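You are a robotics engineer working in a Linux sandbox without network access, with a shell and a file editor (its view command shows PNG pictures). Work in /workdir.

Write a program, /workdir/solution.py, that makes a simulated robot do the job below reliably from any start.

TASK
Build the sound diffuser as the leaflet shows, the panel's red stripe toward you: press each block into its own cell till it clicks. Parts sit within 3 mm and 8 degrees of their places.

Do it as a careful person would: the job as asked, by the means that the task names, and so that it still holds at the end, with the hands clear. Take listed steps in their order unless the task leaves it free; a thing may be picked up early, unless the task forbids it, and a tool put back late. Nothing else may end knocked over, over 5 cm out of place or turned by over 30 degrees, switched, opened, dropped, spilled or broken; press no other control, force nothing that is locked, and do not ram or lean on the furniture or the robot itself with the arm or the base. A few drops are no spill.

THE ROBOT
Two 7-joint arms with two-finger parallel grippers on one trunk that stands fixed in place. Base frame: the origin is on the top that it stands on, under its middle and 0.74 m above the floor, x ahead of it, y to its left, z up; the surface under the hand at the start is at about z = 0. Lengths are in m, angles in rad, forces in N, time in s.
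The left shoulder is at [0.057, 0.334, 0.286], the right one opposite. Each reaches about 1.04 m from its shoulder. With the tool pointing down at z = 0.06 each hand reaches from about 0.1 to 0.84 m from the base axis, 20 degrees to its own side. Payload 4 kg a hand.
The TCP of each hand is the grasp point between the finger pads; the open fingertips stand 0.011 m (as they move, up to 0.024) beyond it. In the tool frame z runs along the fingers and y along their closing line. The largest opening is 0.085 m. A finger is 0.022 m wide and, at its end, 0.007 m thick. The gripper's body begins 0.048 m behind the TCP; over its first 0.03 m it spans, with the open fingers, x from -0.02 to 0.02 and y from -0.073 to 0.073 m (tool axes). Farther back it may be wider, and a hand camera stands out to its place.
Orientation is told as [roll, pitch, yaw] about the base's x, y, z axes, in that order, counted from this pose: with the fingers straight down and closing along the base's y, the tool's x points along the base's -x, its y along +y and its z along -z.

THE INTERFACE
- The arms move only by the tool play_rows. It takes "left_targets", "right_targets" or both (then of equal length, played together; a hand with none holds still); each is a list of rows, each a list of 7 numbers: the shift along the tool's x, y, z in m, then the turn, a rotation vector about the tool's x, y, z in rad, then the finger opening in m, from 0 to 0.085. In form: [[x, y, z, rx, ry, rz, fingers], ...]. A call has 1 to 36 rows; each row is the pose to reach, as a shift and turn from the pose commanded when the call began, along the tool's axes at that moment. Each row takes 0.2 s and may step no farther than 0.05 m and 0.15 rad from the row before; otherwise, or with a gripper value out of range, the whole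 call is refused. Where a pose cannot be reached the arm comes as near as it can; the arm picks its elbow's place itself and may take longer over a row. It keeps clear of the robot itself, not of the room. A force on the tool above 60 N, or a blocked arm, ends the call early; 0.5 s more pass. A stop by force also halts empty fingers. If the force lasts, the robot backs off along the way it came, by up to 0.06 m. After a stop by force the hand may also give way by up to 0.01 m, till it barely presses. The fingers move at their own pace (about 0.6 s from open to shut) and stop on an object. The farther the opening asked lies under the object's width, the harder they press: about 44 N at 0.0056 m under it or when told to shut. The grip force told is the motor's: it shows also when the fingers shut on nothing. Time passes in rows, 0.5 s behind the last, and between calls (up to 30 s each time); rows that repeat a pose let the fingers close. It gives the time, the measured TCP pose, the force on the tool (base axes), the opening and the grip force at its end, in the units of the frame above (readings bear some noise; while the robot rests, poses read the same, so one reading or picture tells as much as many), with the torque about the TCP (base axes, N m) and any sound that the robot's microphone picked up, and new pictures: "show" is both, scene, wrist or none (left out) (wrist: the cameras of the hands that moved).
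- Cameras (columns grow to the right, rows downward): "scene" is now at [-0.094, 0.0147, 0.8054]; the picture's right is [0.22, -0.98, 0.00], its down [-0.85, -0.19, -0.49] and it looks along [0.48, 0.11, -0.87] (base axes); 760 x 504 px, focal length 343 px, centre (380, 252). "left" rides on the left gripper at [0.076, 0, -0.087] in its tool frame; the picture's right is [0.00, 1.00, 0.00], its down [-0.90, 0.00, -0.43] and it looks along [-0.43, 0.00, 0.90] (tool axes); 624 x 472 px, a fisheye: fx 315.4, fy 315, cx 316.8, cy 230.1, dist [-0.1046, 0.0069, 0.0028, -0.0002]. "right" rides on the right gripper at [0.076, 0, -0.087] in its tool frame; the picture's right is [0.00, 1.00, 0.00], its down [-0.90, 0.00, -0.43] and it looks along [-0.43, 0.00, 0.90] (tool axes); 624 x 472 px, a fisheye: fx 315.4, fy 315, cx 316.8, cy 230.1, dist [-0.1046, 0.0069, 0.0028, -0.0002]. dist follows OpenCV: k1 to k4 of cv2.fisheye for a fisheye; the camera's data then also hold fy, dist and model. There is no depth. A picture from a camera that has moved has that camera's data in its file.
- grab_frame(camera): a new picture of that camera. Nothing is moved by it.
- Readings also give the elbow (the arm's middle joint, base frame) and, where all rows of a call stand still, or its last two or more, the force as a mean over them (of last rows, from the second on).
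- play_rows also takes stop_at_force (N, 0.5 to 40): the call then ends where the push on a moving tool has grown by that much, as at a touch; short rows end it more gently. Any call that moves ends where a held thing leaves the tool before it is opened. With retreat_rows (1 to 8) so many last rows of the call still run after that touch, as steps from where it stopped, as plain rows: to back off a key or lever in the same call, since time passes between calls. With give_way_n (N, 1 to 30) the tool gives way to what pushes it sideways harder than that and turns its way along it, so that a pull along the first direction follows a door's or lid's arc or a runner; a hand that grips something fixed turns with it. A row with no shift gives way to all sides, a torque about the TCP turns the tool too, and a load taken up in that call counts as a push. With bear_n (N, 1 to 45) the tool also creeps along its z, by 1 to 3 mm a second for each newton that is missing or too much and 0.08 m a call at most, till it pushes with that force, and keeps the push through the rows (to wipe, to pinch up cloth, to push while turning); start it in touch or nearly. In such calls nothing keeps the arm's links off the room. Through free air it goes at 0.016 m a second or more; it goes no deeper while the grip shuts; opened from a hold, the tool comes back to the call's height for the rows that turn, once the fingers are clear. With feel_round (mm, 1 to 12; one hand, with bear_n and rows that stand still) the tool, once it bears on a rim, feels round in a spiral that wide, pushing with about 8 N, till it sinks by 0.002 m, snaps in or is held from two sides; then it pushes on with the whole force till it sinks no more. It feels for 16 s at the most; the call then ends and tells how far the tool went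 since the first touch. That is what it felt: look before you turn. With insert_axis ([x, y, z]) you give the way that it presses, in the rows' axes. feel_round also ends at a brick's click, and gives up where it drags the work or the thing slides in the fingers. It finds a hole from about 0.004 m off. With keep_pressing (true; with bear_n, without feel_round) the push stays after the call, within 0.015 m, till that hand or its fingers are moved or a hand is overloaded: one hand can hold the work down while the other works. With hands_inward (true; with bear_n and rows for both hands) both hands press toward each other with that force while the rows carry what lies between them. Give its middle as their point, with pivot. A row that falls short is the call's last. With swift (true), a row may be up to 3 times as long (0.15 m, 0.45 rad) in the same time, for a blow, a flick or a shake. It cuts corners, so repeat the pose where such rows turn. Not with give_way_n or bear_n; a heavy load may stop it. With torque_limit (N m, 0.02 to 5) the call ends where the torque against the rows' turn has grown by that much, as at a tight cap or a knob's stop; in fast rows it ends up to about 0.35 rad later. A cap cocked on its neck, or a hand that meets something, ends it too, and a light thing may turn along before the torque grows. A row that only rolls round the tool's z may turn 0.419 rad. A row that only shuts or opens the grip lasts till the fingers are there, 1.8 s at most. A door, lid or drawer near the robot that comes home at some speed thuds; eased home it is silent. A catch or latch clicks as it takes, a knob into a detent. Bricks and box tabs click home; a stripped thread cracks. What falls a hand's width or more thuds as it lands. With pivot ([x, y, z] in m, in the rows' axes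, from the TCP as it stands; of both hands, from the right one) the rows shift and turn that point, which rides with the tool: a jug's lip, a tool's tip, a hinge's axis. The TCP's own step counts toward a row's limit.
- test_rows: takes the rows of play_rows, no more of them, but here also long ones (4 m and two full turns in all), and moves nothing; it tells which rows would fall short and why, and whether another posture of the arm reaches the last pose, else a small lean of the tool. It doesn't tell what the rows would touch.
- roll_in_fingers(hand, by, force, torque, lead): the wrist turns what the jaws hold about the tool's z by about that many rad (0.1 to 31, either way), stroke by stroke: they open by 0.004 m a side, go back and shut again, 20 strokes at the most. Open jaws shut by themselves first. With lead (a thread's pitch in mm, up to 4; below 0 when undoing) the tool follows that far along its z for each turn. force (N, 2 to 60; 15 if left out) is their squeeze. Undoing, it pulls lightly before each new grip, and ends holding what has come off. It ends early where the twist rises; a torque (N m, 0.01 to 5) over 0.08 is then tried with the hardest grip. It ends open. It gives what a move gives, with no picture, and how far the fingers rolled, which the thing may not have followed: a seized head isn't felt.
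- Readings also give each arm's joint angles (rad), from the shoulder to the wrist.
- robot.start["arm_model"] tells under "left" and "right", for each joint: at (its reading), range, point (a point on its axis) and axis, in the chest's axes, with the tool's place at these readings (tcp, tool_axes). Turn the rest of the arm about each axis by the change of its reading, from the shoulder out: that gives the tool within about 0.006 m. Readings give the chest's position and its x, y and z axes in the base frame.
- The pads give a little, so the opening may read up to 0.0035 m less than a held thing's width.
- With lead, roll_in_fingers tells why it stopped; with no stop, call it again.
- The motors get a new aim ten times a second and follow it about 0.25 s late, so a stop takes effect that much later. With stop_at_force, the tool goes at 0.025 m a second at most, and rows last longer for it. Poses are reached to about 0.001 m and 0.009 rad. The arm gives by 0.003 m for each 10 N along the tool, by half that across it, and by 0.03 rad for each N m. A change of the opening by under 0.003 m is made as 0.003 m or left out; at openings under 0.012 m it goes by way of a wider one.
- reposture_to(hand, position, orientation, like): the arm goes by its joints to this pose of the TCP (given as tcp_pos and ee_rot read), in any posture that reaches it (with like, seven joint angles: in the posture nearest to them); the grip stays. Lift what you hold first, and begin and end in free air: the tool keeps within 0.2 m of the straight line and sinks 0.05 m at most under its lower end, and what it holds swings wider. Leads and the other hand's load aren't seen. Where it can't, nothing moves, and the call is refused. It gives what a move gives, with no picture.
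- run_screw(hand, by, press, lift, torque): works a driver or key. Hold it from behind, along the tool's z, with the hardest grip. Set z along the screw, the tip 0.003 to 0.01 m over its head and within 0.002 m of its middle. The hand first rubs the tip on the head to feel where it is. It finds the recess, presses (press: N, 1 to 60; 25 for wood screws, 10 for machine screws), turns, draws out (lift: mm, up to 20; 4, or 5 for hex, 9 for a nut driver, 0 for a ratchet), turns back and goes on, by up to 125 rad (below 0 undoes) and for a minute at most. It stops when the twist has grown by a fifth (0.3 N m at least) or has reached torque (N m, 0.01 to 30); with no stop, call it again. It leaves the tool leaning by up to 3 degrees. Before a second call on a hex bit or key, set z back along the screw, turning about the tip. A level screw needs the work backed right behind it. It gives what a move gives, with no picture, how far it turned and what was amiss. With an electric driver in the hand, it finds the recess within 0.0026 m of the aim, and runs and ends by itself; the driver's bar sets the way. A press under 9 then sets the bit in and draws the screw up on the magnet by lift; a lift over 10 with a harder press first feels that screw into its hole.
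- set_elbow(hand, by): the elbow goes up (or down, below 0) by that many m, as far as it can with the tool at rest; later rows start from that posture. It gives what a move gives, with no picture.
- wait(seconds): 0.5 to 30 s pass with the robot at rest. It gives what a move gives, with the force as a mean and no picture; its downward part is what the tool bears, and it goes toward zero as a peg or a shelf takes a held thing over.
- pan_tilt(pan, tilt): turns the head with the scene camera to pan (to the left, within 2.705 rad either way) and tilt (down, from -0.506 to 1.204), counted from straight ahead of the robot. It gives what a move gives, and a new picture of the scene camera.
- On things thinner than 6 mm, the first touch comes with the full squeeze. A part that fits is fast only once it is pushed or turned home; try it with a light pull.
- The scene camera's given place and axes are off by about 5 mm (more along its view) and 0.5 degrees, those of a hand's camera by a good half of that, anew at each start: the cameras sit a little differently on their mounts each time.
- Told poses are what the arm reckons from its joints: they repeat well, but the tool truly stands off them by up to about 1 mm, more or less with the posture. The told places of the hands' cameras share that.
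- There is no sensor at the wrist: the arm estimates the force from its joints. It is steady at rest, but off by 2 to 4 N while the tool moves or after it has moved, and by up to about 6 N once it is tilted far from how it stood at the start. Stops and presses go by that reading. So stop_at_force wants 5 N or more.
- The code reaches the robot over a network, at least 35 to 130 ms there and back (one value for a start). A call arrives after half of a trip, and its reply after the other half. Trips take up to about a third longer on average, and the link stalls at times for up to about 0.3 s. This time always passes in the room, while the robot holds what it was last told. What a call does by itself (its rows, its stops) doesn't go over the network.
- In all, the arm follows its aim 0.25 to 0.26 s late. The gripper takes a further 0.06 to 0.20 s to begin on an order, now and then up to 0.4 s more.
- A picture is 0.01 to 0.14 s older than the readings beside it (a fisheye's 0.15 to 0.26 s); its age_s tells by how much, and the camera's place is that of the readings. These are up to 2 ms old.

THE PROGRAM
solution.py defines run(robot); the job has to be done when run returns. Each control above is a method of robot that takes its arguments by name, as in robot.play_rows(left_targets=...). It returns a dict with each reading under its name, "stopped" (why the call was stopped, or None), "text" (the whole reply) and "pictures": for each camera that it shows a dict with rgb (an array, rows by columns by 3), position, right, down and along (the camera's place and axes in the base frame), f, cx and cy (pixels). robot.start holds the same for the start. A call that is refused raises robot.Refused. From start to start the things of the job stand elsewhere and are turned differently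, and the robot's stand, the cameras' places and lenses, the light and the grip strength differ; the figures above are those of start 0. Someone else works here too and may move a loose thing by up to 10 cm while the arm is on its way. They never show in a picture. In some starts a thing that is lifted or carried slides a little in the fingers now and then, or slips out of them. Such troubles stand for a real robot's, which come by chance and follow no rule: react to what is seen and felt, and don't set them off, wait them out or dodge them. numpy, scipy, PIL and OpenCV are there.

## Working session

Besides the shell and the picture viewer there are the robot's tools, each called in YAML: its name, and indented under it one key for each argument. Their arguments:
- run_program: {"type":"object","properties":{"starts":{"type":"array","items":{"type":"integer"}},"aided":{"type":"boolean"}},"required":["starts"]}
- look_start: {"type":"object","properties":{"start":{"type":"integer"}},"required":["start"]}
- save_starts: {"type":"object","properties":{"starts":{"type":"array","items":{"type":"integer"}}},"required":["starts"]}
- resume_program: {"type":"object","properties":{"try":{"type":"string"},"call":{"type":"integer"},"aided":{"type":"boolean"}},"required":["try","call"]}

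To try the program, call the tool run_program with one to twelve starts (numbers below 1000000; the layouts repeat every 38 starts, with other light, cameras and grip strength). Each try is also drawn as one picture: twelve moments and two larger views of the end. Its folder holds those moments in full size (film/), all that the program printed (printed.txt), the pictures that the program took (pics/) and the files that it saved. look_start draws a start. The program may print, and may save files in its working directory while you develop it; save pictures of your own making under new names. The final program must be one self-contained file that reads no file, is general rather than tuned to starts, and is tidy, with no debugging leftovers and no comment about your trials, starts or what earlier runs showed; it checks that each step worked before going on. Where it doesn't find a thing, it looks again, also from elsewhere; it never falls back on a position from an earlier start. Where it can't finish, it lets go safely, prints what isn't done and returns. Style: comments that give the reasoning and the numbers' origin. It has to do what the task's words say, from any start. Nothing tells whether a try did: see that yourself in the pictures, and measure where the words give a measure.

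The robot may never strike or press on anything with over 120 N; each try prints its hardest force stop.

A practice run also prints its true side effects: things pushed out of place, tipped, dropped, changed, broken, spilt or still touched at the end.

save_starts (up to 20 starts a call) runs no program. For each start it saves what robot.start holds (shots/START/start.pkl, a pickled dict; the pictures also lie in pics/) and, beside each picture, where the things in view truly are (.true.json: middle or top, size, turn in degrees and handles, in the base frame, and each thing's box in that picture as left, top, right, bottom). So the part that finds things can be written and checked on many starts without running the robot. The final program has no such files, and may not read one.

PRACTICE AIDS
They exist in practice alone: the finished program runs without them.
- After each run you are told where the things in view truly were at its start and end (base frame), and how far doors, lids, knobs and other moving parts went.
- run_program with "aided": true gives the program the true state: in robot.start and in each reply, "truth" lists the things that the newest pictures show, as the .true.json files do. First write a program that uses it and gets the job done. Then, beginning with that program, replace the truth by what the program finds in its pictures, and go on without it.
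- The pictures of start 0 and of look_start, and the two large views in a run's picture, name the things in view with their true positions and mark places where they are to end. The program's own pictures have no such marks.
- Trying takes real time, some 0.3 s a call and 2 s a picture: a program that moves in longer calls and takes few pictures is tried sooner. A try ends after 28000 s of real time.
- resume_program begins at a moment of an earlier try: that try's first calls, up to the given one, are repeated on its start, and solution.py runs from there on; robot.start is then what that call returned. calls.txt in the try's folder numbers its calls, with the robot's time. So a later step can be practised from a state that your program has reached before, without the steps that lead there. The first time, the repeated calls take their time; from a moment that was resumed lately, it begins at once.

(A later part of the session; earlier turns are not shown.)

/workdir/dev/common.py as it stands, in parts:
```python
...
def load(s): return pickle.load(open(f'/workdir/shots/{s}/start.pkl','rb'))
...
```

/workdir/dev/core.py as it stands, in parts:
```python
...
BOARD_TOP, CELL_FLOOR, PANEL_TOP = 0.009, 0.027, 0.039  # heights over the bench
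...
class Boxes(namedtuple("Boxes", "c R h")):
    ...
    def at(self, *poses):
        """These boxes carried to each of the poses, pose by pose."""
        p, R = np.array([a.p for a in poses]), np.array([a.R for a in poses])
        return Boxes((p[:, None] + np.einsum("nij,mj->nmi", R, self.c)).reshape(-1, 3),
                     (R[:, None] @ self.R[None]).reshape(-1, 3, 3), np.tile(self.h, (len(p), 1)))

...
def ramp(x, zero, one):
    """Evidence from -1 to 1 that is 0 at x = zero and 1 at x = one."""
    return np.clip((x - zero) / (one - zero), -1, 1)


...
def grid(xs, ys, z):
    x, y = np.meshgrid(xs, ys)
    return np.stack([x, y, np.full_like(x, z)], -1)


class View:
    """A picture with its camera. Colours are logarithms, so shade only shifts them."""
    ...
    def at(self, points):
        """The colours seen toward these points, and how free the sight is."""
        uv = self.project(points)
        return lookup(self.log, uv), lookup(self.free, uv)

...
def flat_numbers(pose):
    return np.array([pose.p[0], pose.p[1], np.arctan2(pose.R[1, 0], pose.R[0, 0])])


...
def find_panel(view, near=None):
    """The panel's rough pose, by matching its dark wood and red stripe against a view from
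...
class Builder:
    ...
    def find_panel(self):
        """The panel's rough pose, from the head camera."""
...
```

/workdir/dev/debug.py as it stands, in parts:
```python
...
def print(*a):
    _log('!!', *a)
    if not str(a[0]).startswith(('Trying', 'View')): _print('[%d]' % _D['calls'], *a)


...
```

View /workdir/runs/017_start77/film.png

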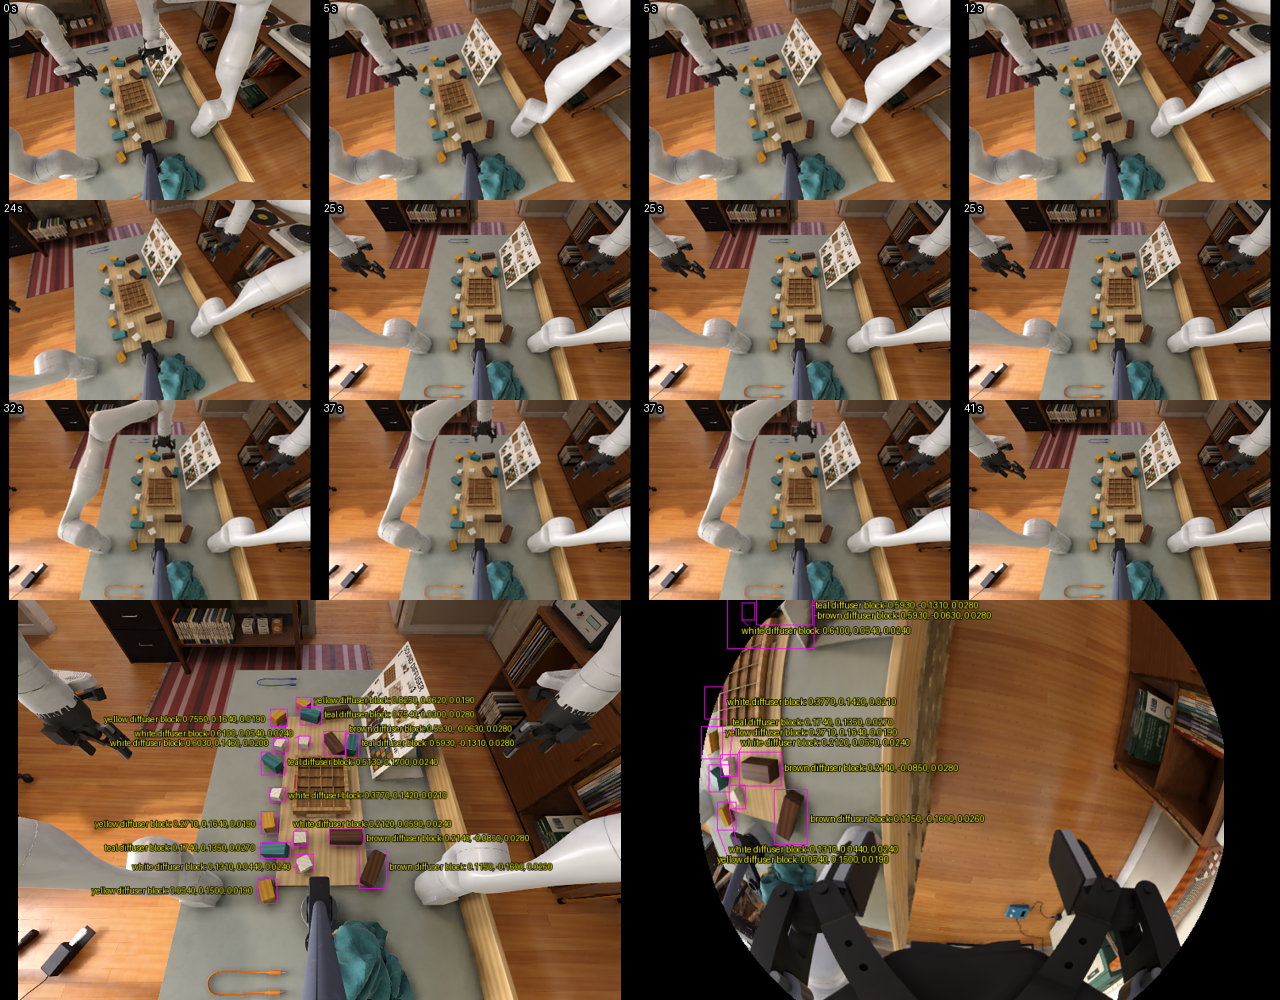

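```bash
cd /workdir && cat runs/017_start77/calls.txt | cut -c1-150; ls runs/017_start77/pics; ls runs/017_start81/pics | grep png | tr '\n' ' '; wc -l dev/parts/*; cat dev/parts/70*.py | head -420
```

```text
1 3.6 s play_rows
2 4.3 s play_rows
3 5.1 s play_rows
4 11.8 s reposture_to
5 15.3 s play_rows
6 16.0 s play_rows
7 16.8 s play_rows
8 23.5 s reposture_to
9 24.8 s pan_tilt
10 24.9 s grab_frame
11 29.8 s play_rows
12 29.9 s grab_frame
13 31.5 s play_rows
14 31.6 s grab_frame
15 33.2 s play_rows
16 33.3 s grab_frame
17 34.4 s play_rows
18 36.7 s play_rows
19 41.4 s play_rows
000_left.json
000_left.png
000_right.json
000_right.png
000_scene.json
000_scene.png
012_scene.json
012_scene.png
013_scene.json
013_scene.png
015_left.json
015_left.png
018_left.json
018_left.png
020_left.json
020_left.png
000_left.png 000_right.png 000_scene.png 009_scene.png 010_scene.png 012_left.png 015_left.png 019_left.png 021_left.png 024_left.png 026_left.png 029_left.png 035_right.png 037_right.png 041_right.png 045_right.png 049_right.png 051_right.png 055_left.png 058_left.png 060_left.png 063_left.png 068_right.png 071_right.png 079_left.png 081_left.png 083_left.png 086_left.png 092_right.png 094_right.png 096_right.png    178 dev/parts/10_geom.py
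   181 dev/parts/20_arm.py
   249 dev/parts/30_view.py
   261 dev/parts/40_blocks.py
    76 dev/parts/50_leaflet.py
   163 dev/parts/60_bench.py
   249 dev/parts/70_plan.py
   444 dev/parts/80_job.py
  1801 total
# ---------------------------------------------------------------- planning
# Choices are ranked by a cost, in which 1 m of the hand's travel counts 1. The other weights are set so
# that a few mm of missing room, or a joint close to its end, outweigh a detour across the bench.
HOVER, LIFT = 0.10, 0.07     # the hand looks from so far back along its fingers, and lifts so far
REACH = (0.27, 0.715)        # from shoulder to wrist, with the elbow off both its ends
BEND = 2.04                  # the end of the wrist's bend (arm model)
HANDLING = 5.0               # what one more handling costs; more than any awkward grasp or long way
STEEPEST = np.radians(62)    # the most that the hand leans; flatter, its housing meets the bench
SQUEEZE = 0.008              # the opening asked lies so far under a block's width: the full grip

# By how much the jaws may be rolled and yawed off a block's faces; they turn it square as they shut.
SKEWS = [(roll, yaw) for roll in (0.0, 0.22, -0.22, 0.44, -0.44) for yaw in (0.0, 0.3, -0.3, 0.55, -0.55)]

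Grasp = namedtuple("Grasp", "cost handlings block pose width opening")


def backed(pose, distance=HOVER):
    return pose.shifted(-pose.R[:, 2] * distance)


def hand_room(poses, opening, width, obstacles):
    """For each pose, the clearance that the hand has on its way in or out along its fingers, with
    the fingers at that opening and shutting to the block's width. Parts behind the fingers are told 5 mm
    less than they have, as they are placed less surely."""
    hand, back = hand_boxes(opening), UP * HOVER / 2
    shutting = [hand_boxes(w).pick(PADS) for w in (width, (width + opening) / 2)]
    parts = Boxes.join([Boxes(hand.c - back, hand.R, hand.h + back)] + shutting)
    gaps = parts.at(*poses).gaps(obstacles, 0.02).reshape(len(poses), -1)
    gaps[:, [i for i in range(len(hand.c)) if i not in PADS]] -= 0.005
    return gaps.min(1)


def strain(arm, pose):
    """A cost for a wrist near the ends of its reach or its bend at the pose, backed off from it or
    lifted; infinite beyond them."""
    far, bend = zip(*(arm.stretch(p) for p in (pose, backed(pose), pose.shifted(UP * LIFT))))
    if min(far) < REACH[0] or max(far) > REACH[1] or max(bend) > BEND + 0.2:
        return np.inf
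    return (15 * max(0, REACH[0] + 0.06 - min(far)) + 15 * max(0, max(far) - REACH[1] + 0.05)
            + 6 * max(0, max(bend) - BEND + 0.3))


def tried(earlier, pose):
    """A cost for being near poses that have been of no use; over 4 for the very same pose."""
    return sum(1.5 + 4 * (angle(pose.R, R) < 0.2) for p, R in earlier if np.linalg.norm(pose.p - p) < 0.03)


def effort(arm, pose):
    """A cost for the way to the pose; it also keeps an arm to its own side."""
    crossing = max(0, -arm.side * pose.p[1] - 0.08)
    return np.linalg.norm(pose.p - arm.pose.p) + 0.15 * angle(pose.R, arm.pose.R) + 3 * crossing


def handlings(block, pose, width):
    """How often the block, once taken at this pose, has yet to be set down before it can go into its
    cell, and a cost for how awkward that is. One held by its head goes straight in; one held aslant
    by its head is first stood up; one held otherwise is first laid down in the open; one held
    straight by its foot has to be taken again aslant before it can be laid down."""
    hand = hand_boxes(width).at(pose).corners() - block.pose.p
    facing = -pose.R[:, 2] @ block.pose.R  # how squarely each pair of faces looks toward the hand

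    def awkward(axis):
        """The cost of setting it down on the far one of these faces; the hand must stay over that face."""
        over = (hand @ block.pose.R[:, axis] * np.sign(facing[axis])).min() + block.half[axis]
        slant = np.arccos(min(1.0, abs(facing[axis])))
        return slant + 30 * max(0, 0.025 - over) if slant < STEEPEST and over > 0.005 else np.inf

    if not block.foot_toward(-pose.R[:, 2]):
        if abs(facing[2]) > 0.9999 and np.abs(pose.inv().apply(block.pose.p)[:2]).max() < 1e-4:
            return 0, 0.0
        if awkward(2) < np.inf:
            return 1, awkward(2)
    lying = min(awkward(0), awkward(1)) if stands(block.pose) else 0.0
    return (2, lying) if lying < np.inf else (3, 0.0)


def grasps(block, obstacles, makeshift=False):
    """Ways to take the block, the best for each direction of the hand. makeshift: also askew, shallow
    or by the very end, for one that is hemmed in or lies crosswise at the end of the reach."""
    found = []
    for axis, (roll, yaw) in itertools.product(range(3), SKEWS if makeshift else SKEWS[:1]):
        width, across = 2 * block.half[axis], block.pose.R[:, axis]
        if abs(across[2]) > 0.72 or width > 0.06:  # the jaws close within 46 degrees of level, with room
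            continue
        top, end = sorted((k for k in range(3) if k != axis), key=lambda k: -abs(block.pose.R[2, k]))
        up = block.pose.R[:, top] * np.sign(block.pose.R[2, top])
        along = np.cross(across, up)
        skew = rot(along * roll + up * yaw)
        # The fingertips go 21 mm down its sides, which keeps them 4 mm over a seated block of
        # the next lower colour; on a white one 14 mm, which keeps them 4 mm over the panel.
        deep = min(0.021, 2 * block.half[top] - 0.016)
        span = block.half[end] - 0.003 if makeshift else np.clip(block.half[end] - 0.014, 0.009, 0.03)
        options = []
        for lean, flip in itertools.product(np.radians(np.arange(-60, 61, 15)), (1, -1)):
            z = -up * np.cos(lean) - along * np.sin(lean)
            R = np.stack([np.cross(flip * across, z), flip * across, z], 1)
            if -(skew @ z)[2] < np.cos(STEEPEST):
                continue
            for shift, depth in itertools.product(np.linspace(-span, span, 5), (deep, 0.011)[:1 + makeshift]):
                pads = block.pose.p + along * shift + up * (block.half[top] - depth + 0.011 * np.cos(lean))
                square, pose = (backed(Pose(pads, axes), pad_reach(width)) for axes in (R, skew @ R))
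                count, cost = handlings(block, square, width)
                count = max(count, makeshift)  # it may stay askew, and then has to be set down
                cost += (HANDLING * count + 0.5 * abs(lean) + 15 * abs(shift) + 100 * (deep - depth)
                         + 5 * abs(roll) + 3 * abs(yaw))
                options.append(((lean, flip), Grasp(cost, count, block, pose, width, OPEN)))
        poses, best = [grasp.pose for _, grasp in options], {}
        for slack in (0.012, 0.022, 0.034, 0.047)[:4 if makeshift else 2] if poses else ():
            opening = min(OPEN, width + slack)
            rooms = hand_room(poses, opening, width, obstacles)
            owns = hand_boxes(opening).at(*poses).gaps(block.box()).reshape(len(poses), -1).min(1)
            for (way, grasp), room, own in zip(options, rooms, owns):
                cost = grasp.cost + 200 * max(0, 0.012 - room) + 120 * max(0, 0.011 - own)
                # Seen from near by, a block's place is good to about 2 mm.
                if room > 0.002 and own > 0.003 and (way not in best or cost < best[way].cost):
                    best[way] = grasp._replace(cost=cost, opening=opening)
        found += best.values()
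    return found


def load_boxes(arm):
    """The hand and what it holds, in the tool's axes."""
    return Boxes.join([hand_boxes(arm.width), arm.held.box() if arm.held else hand_boxes(OPEN)])


def arm_follows(arm, q, poses, obstacles):
    """The joint angles after the path, or None if the arm cannot follow it with its links clear."""
    result = arm.follow(q, poses)
    if result is None:
        return None
    shoulder, elbow, wrist = np.moveaxis(result[1], 1, 0)
    links = Boxes.bars(np.vstack([(shoulder + elbow) / 2, elbow]), np.vstack([elbow, wrist]), LINK_RADIUS)
    return result[0] if links.gaps(obstacles).min() > 0.01 else None


def route(arm, goal, then, obstacles):
    """A clear path to the goal from which the arm can go on through the poses in then, or None.
    The lowest is taken, so that a block that slips has not far to fall."""
    start, parts = arm.pose, load_boxes(arm)
    room = lambda poses: parts.at(*poses).gaps(obstacles).reshape(len(poses), -1).min(1)
    at_ends = room([start, goal])
    if at_ends[1] < 0.003:
        return None
    middle = np.array([0.38, 0.15 * arm.side, 0.28])  # the arm is at ease there at any yaw
    then = [pose for a, b in zip([goal] + then, then) for pose in line(a, b)]
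    makeshift = None
    for by_middle, turns in itertools.product((False, True), (0, 1)):
        plain = line(start, goal, turns=turns)
        if by_middle:
            via = Pose(middle, plain[len(plain) // 2].R)
            plain = line(start, via) + line(via, goal)
        misses = 0
        # Straight at first, then ever higher, rising at 45 degrees or sheer.
        for height, slope in [(0, 0)] + list(itertools.product((0.14, 0.17, 0.21, 0.26, 0.32), (1.0, 1e6))):
            path = [start]
            for pose in [start] + plain + [goal]:
                top = min(height, *(end.p[2] + slope * (np.linalg.norm(pose.p[:2] - end.p[:2]) + 1e-5)
                                    for end in (start, goal)))
                path += line(path[-1], pose.shifted(UP * max(0, top - pose.p[2])))
            path = path[2:] + line(path[-1], goal)
            # 2 cm of room are wanted, less only near an end that has less.
            from_ends = np.linalg.norm(np.array([pose.p for pose in path])[:, None] - [start.p, goal.p], axis=2)
            if (room(path) < np.minimum(0.02, (at_ends - 0.003 + 0.15 * from_ends).min(1))).any():
                continue
            q = arm_follows(arm, arm.q, path + then, obstacles)
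            if q is not None and not arm.awkward(q):
                return path
            makeshift = makeshift or (path if q is not None else None)
            misses += 1
            if misses == 2:  # a higher path will not suit the joints any better
                break
    return makeshift


def open_spots(bench, obstacles):
    """Places on the bench or the board, with their distances to the nearest thing and to the board's edge."""
    spots = grid(np.arange(0.12, 0.72, 0.02), np.arange(-0.32, 0.31, 0.02), 0.0).reshape(-1, 3)
    off_board = (np.abs(bench.panel.inv().apply(spots)[:, :2]) - BOARD_HALF).max(1)
    spots[:, 2] = np.where(off_board < 0, BOARD_TOP, 0.0)
    tall = obstacles.pick(obstacles.corners()[..., 2].max(1) > BOARD_TOP + 0.005)
    posts = Boxes.bars(spots, spots + UP * 0.15, 0.0)
    return spots, posts.gaps(tall, 0.12), np.abs(off_board)


def set_down_poses(arm, bench, obstacles, used):
    """Tool poses for setting the held block down in the open, the best first: on its foot if the
    hand's lean allows it, else lying, and so that it can be taken again in a better way. used: poses
    that have not led on."""
    block, (spots, room, off_edge) = arm.held, open_spots(bench, obstacles)
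    # A block that slips should neither fall among the seated ones nor off the bench's open edge.
    way = arm.pose.p + (spots - arm.pose.p) * np.linspace(0, 1, 12)[:, None, None]
    length = np.linalg.norm(spots - arm.pose.p, axis=1)
    carry = length * (1 + 3 * bench.over_panel(way, 0.03).mean(0)) + 8 * np.maximum(0, spots[:, 1] - BENCH_Y[1] + 0.17)
    carry += 3 * np.maximum(0, -arm.side * spots[:, 1] - 0.08)  # an arm works best on its own side
    # Which way in the tool's axes may come down, and the handlings left after that. The last resort
    # is to let it down as it hangs, till it or the fingertips touch.
    faces = (block.pose.R * np.sign(block.pose.R[2])).T
    ways = [*zip(faces, (1, 1, 2 if block.foot_toward(-UP) else 0)), (UP, 3)]
    queue, corners = [], block.box().corners()[0]
    for down, left in ways:
        if down[2] < np.cos(STEEPEST + 0.1):
            continue
        level = rot(swing(arm.pose.R @ down, -UP)) @ arm.pose.R
        height = max((corners @ down).max(), tip_reach(arm.width) + 0.004 if left == 3 else 0) - block.pose.p @ down
        radius = np.linalg.norm(np.cross(corners - block.pose.p, down), axis=1).max()
        # It has to be taken again from above, which this arm does best 0.35 to 0.6 m from its shoulder.
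        far = np.linalg.norm((spots - arm.shoulder)[:, :2], axis=1)
        costs = (carry + np.linalg.norm(spots - bench.panel.p, axis=1)
                 + 20 * np.maximum(0, np.abs(far - 0.47) - 0.12) + 15 * np.maximum(0, radius + 0.06 - room))
        costs[(room < radius + 0.025) | (off_edge < radius + 0.015)] = np.inf
        chosen = []
        for i in np.argsort(costs)[:np.isfinite(costs).sum()]:
            if len(chosen) < 14 and all(np.linalg.norm(spots[i] - spots[j]) > 0.05 for j in chosen):
                chosen.append(i)
        options = [(costs[i], Pose(spots[i] + UP * height - R @ block.pose.p, R))
                   for i in chosen for R in rot(np.outer(np.arange(12) * np.pi / 6, UP)) @ level]
        clear = hand_room([pose for _, pose in options], OPEN, arm.width, obstacles) if options else []
        found = []
        for (cost, pose), gap in zip(options, clear):
            cost += 60 * (0.015 - gap) + 0.3 * angle(pose.R, arm.pose.R) + strain(arm, pose) + tried(used, pose)
            cost += 3 * HANDLING * max(0, left - 1)  # these may lead no further
            if gap > 0.002 and cost < np.inf:
                found.append((cost + HANDLING * left, cost, pose))
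        queue += sorted(found, key=lambda entry: entry[0])[:25]
    # The cost of the next grasp takes long to work out, so that is done only for the pose that leads.
    while queue:
        _, cost, pose = queue.pop(min(range(len(queue)), key=lambda i: queue[i][0]))
        if cost is None:
            yield pose
            continue
        again = grasps(Block(block.colour, pose @ block.pose, block.heading), bench.obstacles())
        queue.append((cost + min([g.cost + strain(arm, g.pose) for g in again] + [4 * HANDLING]), None, pose))


def seat_pose(panel, cell, block, quarter):
    """The tool's pose with the held block seated in the cell, turned by so many quarter turns."""
    upright = Pose(block.pose.p, block.pose.R * ([1, 1, 1] if block.pose.R[2, 2] < 0 else [1, -1, -1]))
    return panel @ cell_pose(cell, block.colour) @ Pose(np.zeros(3), rot(UP * quarter * np.pi / 2)) @ upright.inv()


def held_by_head(block):
    """Whether the block stands foot first along the fingers (within the 15 degrees that the hand can
    make up for), square to the pads, centred within their width and gripped 7 mm deep or more."""
    axis = block.pose.R[:, 2] * np.sign(block.pose.R[2, 2])
    head = block.pose.p - axis * block.half[2]
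    return (axis[2] > np.cos(0.26) and abs(head[0]) < 0.009 and tip_reach(SIDE) - head[2] > 0.007
            and np.abs(block.pose.R[1]).max() > np.cos(0.04) and not block.foot_toward(-UP))
```

```bash
cd /workdir/dev && sed -n 62,249p parts/30_view.py; cat parts/50_leaflet.py
```

```text
            theta = np.minimum(np.arctan2(r, d[..., 2]), 1.7)
            scale = theta * np.polyval(np.r_[np.array(lens["dist"])[::-1], 1.0], theta ** 2) / r
        else:
            scale = 1 / np.maximum(d[..., 2], 1e-3)
        return d[..., :2] * scale[..., None] * [lens["f"], lens.get("fy", lens["f"])] + [lens["cx"], lens["cy"]]

    def at(self, points):
        """The colours seen toward these points, and how free the sight is."""
        uv = self.project(points)
        return lookup(self.log, uv), lookup(self.free, uv)

    def shows(self, box):
        """What part of the box is in the picture and not behind the hand."""
        return float(np.mean(lookup(self.free, self.project(box.corners() * 0.9 + box.c * 0.1)) > 0.9))

    def rosy(self, log, cast=None):
        """Red and blue against green, weighted so that neither sun nor sky light changes it:
        0 on bench, board and panel, 0.04 on white, 0.22 on brown, -0.35 on yellow blocks."""
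        return log[..., 0] - 1.74 * log[..., 1] + 0.74 * log[..., 2] - (self.cast if cast is None else cast)

    def looks(self, colour, log, pixel=None, free=None):
        """Evidence (-1 to 1) that these colours belong to a block of that colour. The limits lie
        midway between the measured colours. White is hardly rosier than the bench, so in an
        image (with pixel m per pixel) it also counts where it is brighter than all round it."""
        red, blue, rosy = log[..., 0] - log[..., 1], log[..., 2] - log[..., 1], self.rosy(log)
        if colour == "teal":
            return ramp(red, -0.17, -0.27)
        if colour == "yellow":
            return np.minimum(ramp(rosy, -0.11, -0.17), ramp(blue, -0.30, -0.40))
        if colour == "brown":
            return np.minimum.reduce([ramp(rosy, 0.11, 0.16), ramp(red, 0.15, 0.23), ramp(red, 0.85, 0.75)])
        plain = np.minimum.reduce([ramp(np.abs(rosy - 0.03), 0.12, 0.08),
                                   ramp(red, -0.17, -0.10), ramp(red, 0.28, 0.22)])
        pale = np.minimum(plain, ramp(blue, -0.23, -0.17))
        if pixel is None:
            return pale
        # In this mix of green and blue, bench and board are equally bright and white is 0.18 brighter.
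        light = cv2.GaussianBlur(log[..., 1] + 2 * log[..., 2], (0, 0), 0.001 / pixel) / 3
        known = cv2.erode(np.uint8((free > 0.9) & (plain > 0)), np.ones((5, 5))) > 0
        window = np.ones((int(0.065 / pixel) | 1,) * 2, np.uint8)  # wider than a white block looks
        lowest = cv2.erode(np.where(known, light, 9), window)
        bright = light - cv2.dilate(np.where(lowest < 9, lowest, 0), window)
        rosy = cv2.GaussianBlur(rosy, (0, 0), 0.0015 / pixel)
        return np.minimum(pale, ramp(bright + 2 * np.clip(rosy, 0, 0.045), 0.125, 0.185))


# ---------------------------------------------------------------- the panel
# The panel's own axes: origin on the bench under its middle, y toward the red stripe, z up.
STRIPE_Y = PANEL_HALF[1] - RIM / 2 + 0.001


def flat_pose(x, y, yaw):
    return Pose(np.array([x, y, 0.0]), rot(UP * yaw))


def flat_numbers(pose):
    return np.array([pose.p[0], pose.p[1], np.arctan2(pose.R[1, 0], pose.R[0, 0])])


def cell_pose(cell, colour):
    """A seated block's pose in the panel's axes. Rows and columns count as on the leaflet:
    with the stripe toward the reader, from the far left cell."""
    row, col = cell
    return Pose(np.array([((COLS - 1) / 2 - col) * PITCH, (row - (ROWS - 1) / 2) * PITCH,
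                          CELL_FLOOR + LENGTH[colour] / 2]), np.eye(3))


def find_panel(view, near=None):
    """The panel's rough pose, by matching its dark wood and red stripe against a view from
    above: all over the bench and any way round, or finely near a given pose. None if unseen."""
    if near is None:
        pixel, middle, half, yaws = 0.004, np.array([0.45, 0.0]), 0.42, np.arange(0, 2 * np.pi, 0.05)
    else:
        pixel, middle, half, yaws = 0.001, near.p[:2], 0.17, flat_numbers(near)[2] + np.arange(-0.08, 0.081, 0.01)
    steps = np.arange(-half, half, pixel)
    log, free = view.at(grid(middle[0] + steps, middle[1] + steps, PANEL_TOP))
    red, rosy, seen = log[..., 0] - log[..., 1], view.rosy(log), free > 0.9
    wood = np.minimum(ramp(red, 0.23, 0.29), ramp(np.abs(rosy), 0.12, 0.08))  # redder than the board
    light = log[..., 1] - cv2.GaussianBlur(log[..., 1], (0, 0), 0.003 / pixel)
    image = np.dstack([wood, np.clip(ramp(rosy, 0.15, 0.4), 0, 1), ramp(light, 0.0, 0.1)]) * seen[..., None]
    steps_in = np.arange(-0.148, 0.148, pixel)
    best = (0.0, None)
    for yaw in yaws:
        xy = (grid(steps_in, steps_in, 0.0) @ rot(UP * yaw))[..., :2]
        out = (np.abs(xy) - PANEL_HALF).max(-1)
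        stripe = (np.abs(xy - [0, STRIPE_Y]) < STRIPE_HALF).all(-1)
        off_wall = np.abs((xy / PITCH + np.array([COLS, ROWS]) / 2 + 0.5) % 1 - 0.5).min(-1) * PITCH
        mean = lambda mask: mask / max(mask.sum(), 1)
        template = np.dstack([mean(out < 0) - mean((out > 0) & (out < 0.02)), mean(stripe),
                              mean((out < -RIM - 0.003) & (off_wall < WALL / 2)) * (near is not None)])
        _, score, _, at = cv2.minMaxLoc(cv2.matchTemplate(image.astype(np.float32), template.astype(np.float32),
                                                          cv2.TM_CCORR))
        if score > best[0]:
            best = (score, flat_pose(*(middle + steps[list(at)] - steps_in[0]), yaw))
    return best[1] if best[0] > 1.0 else None  # in full view the panel scores about 2


def panel_marks():
    """Lines on the panel's top that can be measured: each cell's sides and the stripe's. For
    each its middle, the way across it, its half length and its kind."""
    marks = []
    for axis, (n, m) in enumerate(((COLS, ROWS), (ROWS, COLS))):
        across, along = np.eye(3)[axis], np.eye(3)[1 - axis]
        for i, j in itertools.product(range(n + 1), range(m)):
            side = (i == n) - (i == 0)
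            middle = across * ((i - n / 2) * PITCH - side * WALL / 2) + along * (j - (m - 1) / 2) * PITCH
            marks.append((middle, across * (side or 1), 0.011, "rim" if side else "wall"))
        for side in (-1, 1):
            marks.append((np.array([0, STRIPE_Y, 0]) + across * side * STRIPE_HALF[axis], -side * across,
                          0.6 * STRIPE_HALF[1 - axis], "stripe"))
    middle, across, length, kind = (np.array(f) for f in zip(*marks))
    return middle + UP * PANEL_TOP, across, length, kind


def measure_marks(view, panel, cover=None):
    """Where the marks show in this view: their middles and ways across in the panel's axes,
    and the unit rays (camera's axes) along which they were seen. cover: boxes that may hide them."""
    middle, across, length, kind = panel_marks()
    step, offsets = 0.0002, np.arange(-30, 31)  # 6 mm to either side
    along = np.cross(UP, across)[:, None] * length[:, None, None] * np.linspace(-1, 1, 9)[:, None]
    points = panel.apply((middle[:, None] + along)[:, None] + (across[:, None] * offsets[:, None] * step)[:, :, None])
    log, free = view.at(points)
    seen = free.min((1, 2)) > 0.9
    if cover is not None and len(cover.c):
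        ends = points[:, 10:-10:20, ::4]
        seen &= ~cover.hide(view.pose.p, ends.reshape(-1, 3)).reshape(len(ends), -1).any(1)
    light, rosy = log[..., 1].mean(2), view.rosy(log).mean(2)
    ahead = lambda profile, n: profile[:, 12 + n:len(offsets) - 12 + n]
    # A wall's top is a bright line; the rim is brighter than the cell, the stripe rosier than the rim.
    response = np.where((kind == "wall")[:, None],
                        np.sqrt(np.clip(ahead(light, 0) - ahead(light, -9), 0, None)
                                * np.clip(ahead(light, 0) - ahead(light, 9), 0, None)),
                        np.where((kind == "rim")[:, None], ahead(light, 3) - ahead(light, -3),
                                 ahead(rosy, 3) - ahead(rosy, -3)))
    peak = response.argmax(1)
    seen &= (response.max(1) > 0.05) & (peak > 0) & (peak < response.shape[1] - 1)
    found = panel.apply(middle + across * (offsets[12 + peak] * step)[:, None])
    return middle[seen], across[seen], unit(found[seen] - view.pose.p) @ view.pose.R


def mark_errors(camera, panel, marks):
    """By how many mm the measured marks miss the panel's lines, across them."""
    middle, across, rays = marks
    eye = panel.inv() @ camera
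    rays = rays @ eye.R.T
    hit = eye.p + rays * ((PANEL_TOP - eye.p[2]) / rays[:, 2])[:, None]
    return ((hit - middle) * across).sum(1) * 1000


def fit_panel(view, panel, cover=None, spread=(0.002, 0.002, 0.01)):
    """The panel's pose as this view shows it, starting from one that is good to the spread."""
    start = flat_numbers(panel)
    for _ in range(2):
        marks = measure_marks(view, panel, cover)
        if len(marks[0]) < 4:  # too few for three unknowns
            break
        # A mark is good to about 0.4 mm; the robust loss drops those that have caught another line.
        fit = least_squares(lambda x: np.r_[mark_errors(view.pose, flat_pose(*(start + x * spread)), marks), 0.3 * x],
                            np.zeros(3), loss="cauchy", f_scale=0.4)
        panel = flat_pose(*(start + fit.x * spread))
    return panel


def calibrate(views, panel):
    """A hand camera's mounting error and the panel's pose, from views of the panel with the
    wrist turned differently: the error turns with the wrist and the panel does not. Gives both
    and the median miss in mm."""
    spread = np.array([0.003] * 3 + [0.006] * 3 + [0.01, 0.01, 0.05])  # the told errors; a rough panel
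    start = np.r_[np.zeros(6), flat_numbers(panel)]
    seen_at = [find_panel(view, panel) or panel for view in views]
    x = np.zeros(9)
    for _ in range(3):
        marks = [measure_marks(view, fit_panel(view, pose)) for view, pose in zip(views, seen_at)]

        def errors(x):
            e = start + x * spread
            error, pose = Pose(e[:3], rot(e[3:6])), flat_pose(*e[6:])
            return np.concatenate([mark_errors(v.told @ error, pose, m) for v, m in zip(views, marks)] + [0.4 * x])

        x = least_squares(errors, least_squares(errors, x).x, loss="cauchy", f_scale=0.5).x
        e = start + x * spread
        seen_at = [flat_pose(*e[6:])] * len(views)
        for view in views:
            view.mount(e[:6])
    misses = np.abs(errors(x)[:-9])
    return e[:6], seen_at[0], float(np.median(misses)) if len(misses) > 20 * len(views) else np.inf


# ---------------------------------------------------------------- the leaflet
# The leaflet is an A3 sheet on a stand. Its own axes: origin in the middle of the "from above"
# diagram, x to the reader's right, y up the sheet. Measured on the rectified sheet:
SHEET = [-0.335, 0.085, -0.065, 0.232]
SHEET_LEAN, DIAGRAM_Z = 0.48, 0.060
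DIAGRAM_PITCH, DIAGRAM_HALF = 0.023, np.array([0.0635, 0.0525])
DIAGRAM_CELLS = grid((np.arange(COLS) - (COLS - 1) / 2) * DIAGRAM_PITCH,
                     ((ROWS - 1) / 2 - np.arange(ROWS)) * DIAGRAM_PITCH, 0.0)
# The printed colours: red and blue against green, and green against the paper, as logarithms.
INKS = {"white": (0.06, -0.11, -0.18), "yellow": (0.26, -0.81, -0.43), "teal": (-0.49, -0.04, -0.70),
        "brown": (0.30, -0.18, -1.15), None: (0.26, -0.42, -0.65)}


def sheet_axes(x):
    """The sheet's axes for rows of x, y, z, yaw, lean; at yaw 0 it faces +y."""
    return rot(UP * x[:, 3, None]) @ rot(np.eye(3)[0] * x[:, 4, None]) @ np.array([[-1.0, 0, 0], [0, 0, 1], [0, 1, 0]])


def diagram_score(view, x, reach):
    """How well the diagram shows at these poses, whatever its plan: a dark frame on pale paper,
    and cells that are plain inside and differ from their neighbours. Colours are compared at
    reach to either side of each border, so a long reach finds it from farther off."""
    R = sheet_axes(x)
    see = lambda points: view.at(x[:, None, :3] + points.reshape(-1, 3) @ R.transpose(0, 2, 1))
    differ = lambda a, b: np.minimum(np.linalg.norm(a[0] - b[0], axis=-1), 0.5) * (np.minimum(a[1], b[1]) > 0.9)
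    score, middles = 0.0, DIAGRAM_CELLS.reshape(-1, 3)
    for axis, cells in enumerate((DIAGRAM_CELLS[:, :-1], DIAGRAM_CELLS[1:])):
        way = np.eye(3)[axis]
        before, after = (see(cells + way * (DIAGRAM_PITCH / 2 + s * reach)) for s in (-1, 1))
        low, high = (see(middles + way * s * (DIAGRAM_PITCH / 2 - reach)) for s in (-1, 1))
        score = score + differ(before, after).mean(1) - differ(low, high).mean(1)
        for side in (-1, 1):
            edge = way * side * DIAGRAM_HALF[axis] + np.outer(np.linspace(-0.045, 0.045, 7), np.eye(3)[1 - axis])
            frame, paper = (see(edge + way * side * s * reach / 2) for s in (-1, 1))
            score = score + 0.25 * (np.clip(paper[0][..., 2] - frame[0][..., 2], -0.5, 1.2)
                                    * (np.minimum(paper[1], frame[1]) > 0.9)).mean(1)
    return score


def find_leaflet(views, panel):
    """The sheet's pose, or None. The diagram is sought where teal and yellow show close together."""
    facing, best = flat_numbers(panel)[2], (0.0, None)
    places = grid(np.arange(0.1, 1.0, 0.004), np.arange(-0.45, 0.45, 0.004), DIAGRAM_Z)
    for view in views:
        log, free = view.at(places)
        near = [cv2.dilate(np.uint8((view.looks(c, log) > 0) & (free > 0.9)), np.ones((15, 15))) > 0
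                for c in ("teal", "yellow")]
        spots = places[near[0] & near[1]][::2]
        x = np.array([[*spot, facing + yaw, SHEET_LEAN] for spot in spots for yaw in np.arange(-0.4, 0.41, 0.16)])
        if not len(x):
            continue
        rough = np.concatenate([diagram_score(view, part, 0.006) for part in np.array_split(x, len(x) // 2000 + 1)])
        for start in x[np.argsort(-rough)[:3]]:
            fine, score = search(lambda y: diagram_score(view, y, 0.003), start, [0.003, 0.003, 1e-4, 0.06, 0.01])
            if score > best[0]:
                best = (score, fine)
    return Pose(best[1][:3], sheet_axes(best[1][None])[0]) if best[0] > 1.0 else None


def read_plan(view, sheet):
    """The colour that belongs in each cell, or None unless this view shows every cell clearly
    and the colours add up to the parts list."""
    steps = np.linspace(-0.005, 0.005, 5)
    log, free = view.at(sheet.apply(DIAGRAM_CELLS.reshape(-1, 1, 3) + grid(steps, steps, 0.0).reshape(-1, 3)))
    margin = grid(np.array([-1, 1]) * (DIAGRAM_HALF[0] + 0.006), np.linspace(-0.05, 0.05, 11), 0.0)
    paper = view.at(sheet.apply(margin.reshape(-1, 3)))[0]
    red, green, blue = (np.median(log, 1) - np.median(paper[paper[:, 1] >= np.median(paper[:, 1])], 0)).T
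    seen = np.c_[red - green, blue - green, green]
    # Shade changes the brightness most, so that counts half.
    misses = np.linalg.norm((seen[:, None] - np.array(list(INKS.values()))) * [1, 1, 0.5], axis=2)
    colours = [list(INKS)[i] for i in misses.argmin(1)]
    if free.min() < 0.9 or any(colours.count(c) != n for c, n in COUNT.items()):
        return None
    return {divmod(i, COLS): colour for i, colour in enumerate(colours) if colour}
```

```bash
cd /workdir/dev && sed -n 1,200p parts/80_job.py; cat mk.sh; cat t_head.py | head -40
```

```text
# ---------------------------------------------------------------- the job
GUARD = 9.0        # N; a touch. The force reading is off by up to 4 N while the arm moves.
GRIP_BEARS = 19.0  # N; a block clicks home at about 16 N and slides in a weak grip from about 22 N
PRESS = 32.0       # N; with the fingertips on its head. Push fits take 30 N at the most.
RELEASE = 0.052    # the opening that lets go of a block among its neighbours: 7 mm each side
CELL_DEPTH = PANEL_TOP - CELL_FLOOR
PARKING = np.array([0.32, 0.50, 0.32])  # the left hand's; high up and beside the bench
EASY = [-1.75, 0.55, -1.8, 1.8, 0.55, 1.45, 0.0]  # joints there: elbow up and out, all far from their ends


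class Builder:
    def __init__(self, robot):
        self.robot, self.arms = robot, [Arm(robot, "left"), Arm(robot, "right")]
        self.bench, self.plan = None, {}      # the plan holds each cell's colour
        self.parked, self.surveys = set(), 0  # the arms out of the way; how often the bench was looked over
        self.vain = []    # tool poses at which a grasp has failed
        self.used = []    # tool poses at which a block was set down since the last one went in
        self.around = []  # views of the panel, if nothing has been touched since they were taken

    def other(self, arm):
        return self.arms[arm is self.arms[0]]

    # ------------------------------------------------------------ moving
    def obstacles(self, arm):
        parts = [self.bench.obstacles() if self.bench else STAND, *self.other(arm).boxes()]
        parts += [] if self.surveys else [UNSEEN]
        parts += [] if self.bench and self.bench.sheet else [UNSEEN_LEAFLET]
        return Boxes.join(parts)

    def move(self, arm, poses, **options):
        """Play a path; a block in the fingers has to stay there. Tells whether the arm got through."""
        self.parked.discard(arm)
        stopped = arm.play(poses, **options)
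        if arm.held and arm.width < arm.opening + SQUEEZE / 2:  # only empty fingers get to the opening asked
            arm.held = None
            raise Failed("the block slipped out of the fingers")
        return arm.arrived and not stopped

    def travel(self, arm, poses, **options):
        if not self.move(arm, poses, **options):
            raise Failed(f"the {arm.name} arm was stopped on its way")

    def go(self, arm, choices):
        """Go to the first goal that has a route; choices are (goal, poses to follow later, label).
        Gives that label."""
        self.park(self.other(arm))
        arm.ease()
        obstacles = self.obstacles(arm)
        for goal, then, label in choices:
            path = route(arm, goal, then, obstacles)
            if path:
                self.travel(arm, path, opening=None if arm.held else OPEN, hold=1)
                return label
        raise Failed(f"no way for the {arm.name} arm")

    def park(self, arm):
        """Take the arm out to its own side, where it hides nothing and is not in the other's way.
        Its elbow drifts as it works; there it has the room to take an easy posture again."""
        if arm in self.parked:
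            return
        place, obstacles = PARKING * [1, arm.side, 1], self.obstacles(arm)
        goals = [Pose(place, tool(arm.side * yaw)) for yaw in (3.0, 2.3, 1.6, 3.9)]
        paths = (route(arm, goal, [], obstacles) for goal in sorted(goals, key=lambda g: angle(g.R, arm.pose.R)))
        path = next(filter(None, paths), None)
        if path:
            self.travel(arm, path, opening=OPEN)
        if not path or arm.awkward(arm.q):
            self.untwist(arm, goals)
        arm.ease()
        self.parked.add(arm)

    def straighten(self, arm):
        """An empty arm that has wound itself up takes an easy posture again, at its parking place."""
        if arm.awkward(arm.q):
            self.park(arm)

    def untwist(self, arm, goals):
        """Go to one of the goals, which differ only in yaw, by a change of posture. That swings the
        arm wide, so the hand first rises and goes as near to them as it can."""
        high = Pose(np.r_[arm.pose.p[:2], goals[0].p[2]], arm.pose.R)
        self.move(arm, line(arm.pose, high))
        for start in [Pose(goals[0].p, high.R)] + goals:  # whether there is a way depends on the wrist's turn
            self.move(arm, line(arm.pose, start))
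            if any(arm.reposture(goal, EASY) for goal in goals):
                return
        raise Failed(f"the {arm.name} arm cannot change its posture")

    # ------------------------------------------------------------ looking
    def picture(self, arm):
        held = [arm.held.box(0.006).at(arm.pose)] if arm.held else []
        view = View(self.robot.grab_frame(camera=arm.name)["pictures"][arm.name], arm,
                    Boxes.join([*self.other(arm).boxes(), arm.boxes()[0].pick([0])] + held))
        if arm.camera_error is not None:
            view.mount(arm.camera_error)
        return view

    def pictures(self, arm, poses):
        """A view from each of the poses that the arm can get to."""
        views = []
        for pose in poses:
            try:
                self.straighten(arm)
                self.go(arm, [(pose, [], None)])
                views.append(self.picture(arm))
            except Failed as error:
                print("View left out:", error)
        return views

    def find_panel(self):
        """The panel's rough pose, from the head camera."""
        for pan, tilt in ((0.0, 1.05), (0.3, 0.95), (-0.3, 1.15)):
            self.robot.pan_tilt(pan=pan, tilt=tilt)
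            panel = find_panel(View(self.robot.grab_frame(camera="scene")["pictures"]["scene"]))
            if panel is not None:
                return panel
        raise Failed("the panel is not in sight")

    def calibrate(self, arm):
        """Find the hand camera's mounting error, and the panel's exact pose, from above the panel.
        Gives the views taken."""
        for height in (0.17, 0.20, 0.185):
            poses = [Pose(self.bench.panel.p + rot(UP * yaw) @ [ahead, 0, height], tool(yaw, 0.1))
                     for yaw, ahead in ((1.57 * arm.side, 0.03), (3.0 * arm.side, 0.07), (4.6 * arm.side, 0.03))]
            views = self.pictures(arm, poses)
            if len(views) > 1:
                error, panel, miss = calibrate(views, self.bench.panel)
                if miss < 0.6:  # mm; about a pixel
                    arm.camera_error, self.bench.panel = error, panel
                    return views
        raise Failed("the panel's cells could not be measured")

    def look_round_panel(self):
        """Slanting views from four sides tell how a block lies that has fallen on the panel."""
        arm = min(self.arms, key=lambda a: a in self.parked)
        self.around = self.pictures(arm, [Pose(self.bench.panel.p + rot(UP * yaw) @ [-0.06, 0, 0.23], tool(yaw, -0.2))
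                                          for yaw in arm.side * np.array([0.1, 1.5, 3.0, 4.4])])
        self.bench.update(self.around)

    def survey(self):
        """Look over the whole bench; each further survey looks from other places, and closer."""
        shift = np.array([[0, 0, 0], [0.05, 0.06, -0.04], [-0.03, -0.07, -0.04]])[self.surveys % 3]
        views = []
        for arm, places in zip(self.arms, SURVEY):
            if arm.camera_error is None:
                views += self.calibrate(arm)
            poses = [Pose(p + shift * [1, arm.side, 1], tool(yaw, pitch)) for *p, yaw, pitch in places]
            views += self.pictures(arm, poses)
        if not self.plan:
            self.read_leaflet(views)
        self.bench.update(self.around + views)
        self.surveys += 1

    def read_leaflet(self, views):
        sheet = find_leaflet(views, self.bench.panel)
        plan = sheet and next(filter(None, (read_plan(view, sheet) for view in views)), None)
        if plan:
            self.bench.sheet, self.plan = sheet, plan

    def check_load(self, arm):
        """Look at how the block sits in the fingers, since it may have slid, and at what lies
        below. Gives the view."""
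        view = self.picture(arm)
        arm.held.pose = fit_held(view, arm.pose, arm.held) or arm.held.pose
        arm.held.heading += heading_seen(view, Block(arm.held.colour, arm.pose @ arm.held.pose), NOTHING)
        view.arms = Boxes.join([view.arms, arm.held.box(0.006).at(arm.pose)])
        self.bench.update([view])
        return view

    # ------------------------------------------------------------ taking a block
    def choose_grasp(self, blocks, arms):
        """The best grasp that an arm can get to, as (arm, grasp), or None. Doubtful blocks come last, and
        a grasp that has failed is tried again only if nothing else is left."""
        for arm in arms:
            arm.ease()
        for makeshift in (False, True):
            options = []
            for grasp in (g for block in blocks for g in grasps(block, self.bench.obstacles(block), makeshift)):
                pose, vain = grasp.pose, tried(self.vain, grasp.pose)
                for arm in arms if makeshift or vain < 4 else ():
                    cost = (grasp.cost + vain + strain(arm, pose) + 25 * max(0, 1.6 - grasp.block.sure)
                            + effort(arm, backed(pose)) + 0.8 * (arm in self.parked))
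                    if cost < np.inf:
                        options.append((cost, arm, grasp))
            for _, arm, grasp in sorted(options, key=lambda option: option[0])[:40]:
                other = self.other(arm)  # it will be parked by then
                obstacles = Boxes.join([self.bench.obstacles(), *other.boxes(None if other in self.parked else EASY)])
                if route(arm, backed(grasp.pose), [grasp.pose, grasp.pose.shifted(UP * LIFT)], obstacles):
                    return arm, grasp
        return None

    def fetch(self, colour):
        """Pick up a block that is in the way on the panel, else one of that colour or, if all
        are hemmed in, a neighbour. Gives the arm."""
        loose = self.bench.loose
        if any(map(self.bench.fallen, loose)) and not self.around:
            self.look_round_panel()
        wanted = list(filter(self.bench.fallen, loose)) or [b for b in loose if b.colour == colour]
        near = [b for b in loose if b not in wanted and any(np.linalg.norm(b.pose.p - w.pose.p) < 0.13 for w in wanted)]
        choice = self.choose_grasp(wanted, self.arms) or self.choose_grasp(near, self.arms)
        # Look from just above it, since it may have been moved, and choose again.
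#!/bin/bash
# usage: mk.sh [STOP_SEATED [STOP_T [RESUME]]]  -> debug solution.py
cd /workdir; dev/build.sh; (cat dev/core.py dev/debug.py; echo; echo "STOP_SEATED, STOP_T, DROP, RESUME = ${1:-99}, ${2:-3000}, ${3:-0}, ${4:-None}") > solution.py; python -c "import solution"
from t_cal import *
import time
for run in sys.argv[1:]:
    out=[]
    for m in metas(run):
        a=armof(m); P=Pose(*a['pose'])
        if m['tag'] not in('load','hover'): continue
        v=mkview(m)
        if a['held']:
            b=Block(a['held'][0],Pose(*a['held'][1])); b.pose=P@(fit_held(v,P,b) or b.pose)
        else:
            B=mkbench(m); b=min(B.loose,key=lambda b:np.linalg.norm(b.pose.p-P.p-P.R[:,2]*.11)); B.measure([v],b,.004)
        t=truthof(m,b.colour,b.pose.p); t0=time.time()
        e=heading_seen(v,b,Boxes.spans([]))*np.sign(b.pose.R[:,2]@(v.pose.p-b.pose.p))
        out.append('%d%s%s t%s %+.1f'%(m['call'],m['tag'][0],b.colour[0],t and t['tilt'],e))
    print(run,' | '.join(out),'%.2fs'%(time.time()-t0))
```

```bash
cd /workdir/dev && cat > picio.py <<'E'
import json, numpy as np, cv2
from PIL import Image
def loadpic(path):
    d=json.load(open(path[:-4]+'.json'))
    d['rgb']=np.array(Image.open(path).convert('RGB'))
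    return d
E
cat ../runs/017_start77/pics/013_scene.json | tr -d ' \n' | cut -c1-600; echo; cat > t_77.py <<'E'
from picio import *
from core import *
import sys
p=loadpic(sys.argv[1]); v=View(p)
print('cast',v.cast)
P=find_panel(v); print(None if P is None else flat_numbers(P))
pixel, middle, half = 0.004, np.array([0.45, 0.0]), 0.42
steps = np.arange(-half, half, pixel)
log, free = v.at(grid(middle[0] + steps, middle[1] + steps, PANEL_TOP))
red, rosy, seen = log[..., 0] - log[..., 1], v.rosy(log), free > 0.9
wood = np.minimum(ramp(red, 0.23, 0.29), ramp(np.abs(rosy), 0.12, 0.08))
g=lambda a:np.dstack([np.uint8(np.clip(a*127+128,0,255))]*3)
im=np.hstack([np.uint8(np.clip(np.exp(log)-4,0,255)),g(wood),g(np.clip(ramp(rosy, 0.15, 0.4), 0, 1)),g(red*2)])
Image.fromarray(im[::-1]).resize((im.shape[1]*2,im.shape[0]*2),0).save('v.png')
E
python t_77.py ../runs/017_start77/pics/013_scene.png
```

```text
{"position":[-0.0918,-0.0002,0.806],"right":[-0.0018,-1.0,0.0],"down":[-0.8681,0.0016,-0.4964],"along":[0.4964,-0.0009,-0.8681],"f":328.5,"cx":380.0,"cy":252.0,"age_s":0.029}

cast -0.0060318708419799805
[ 0.702      -0.044      -1.78318531]
```

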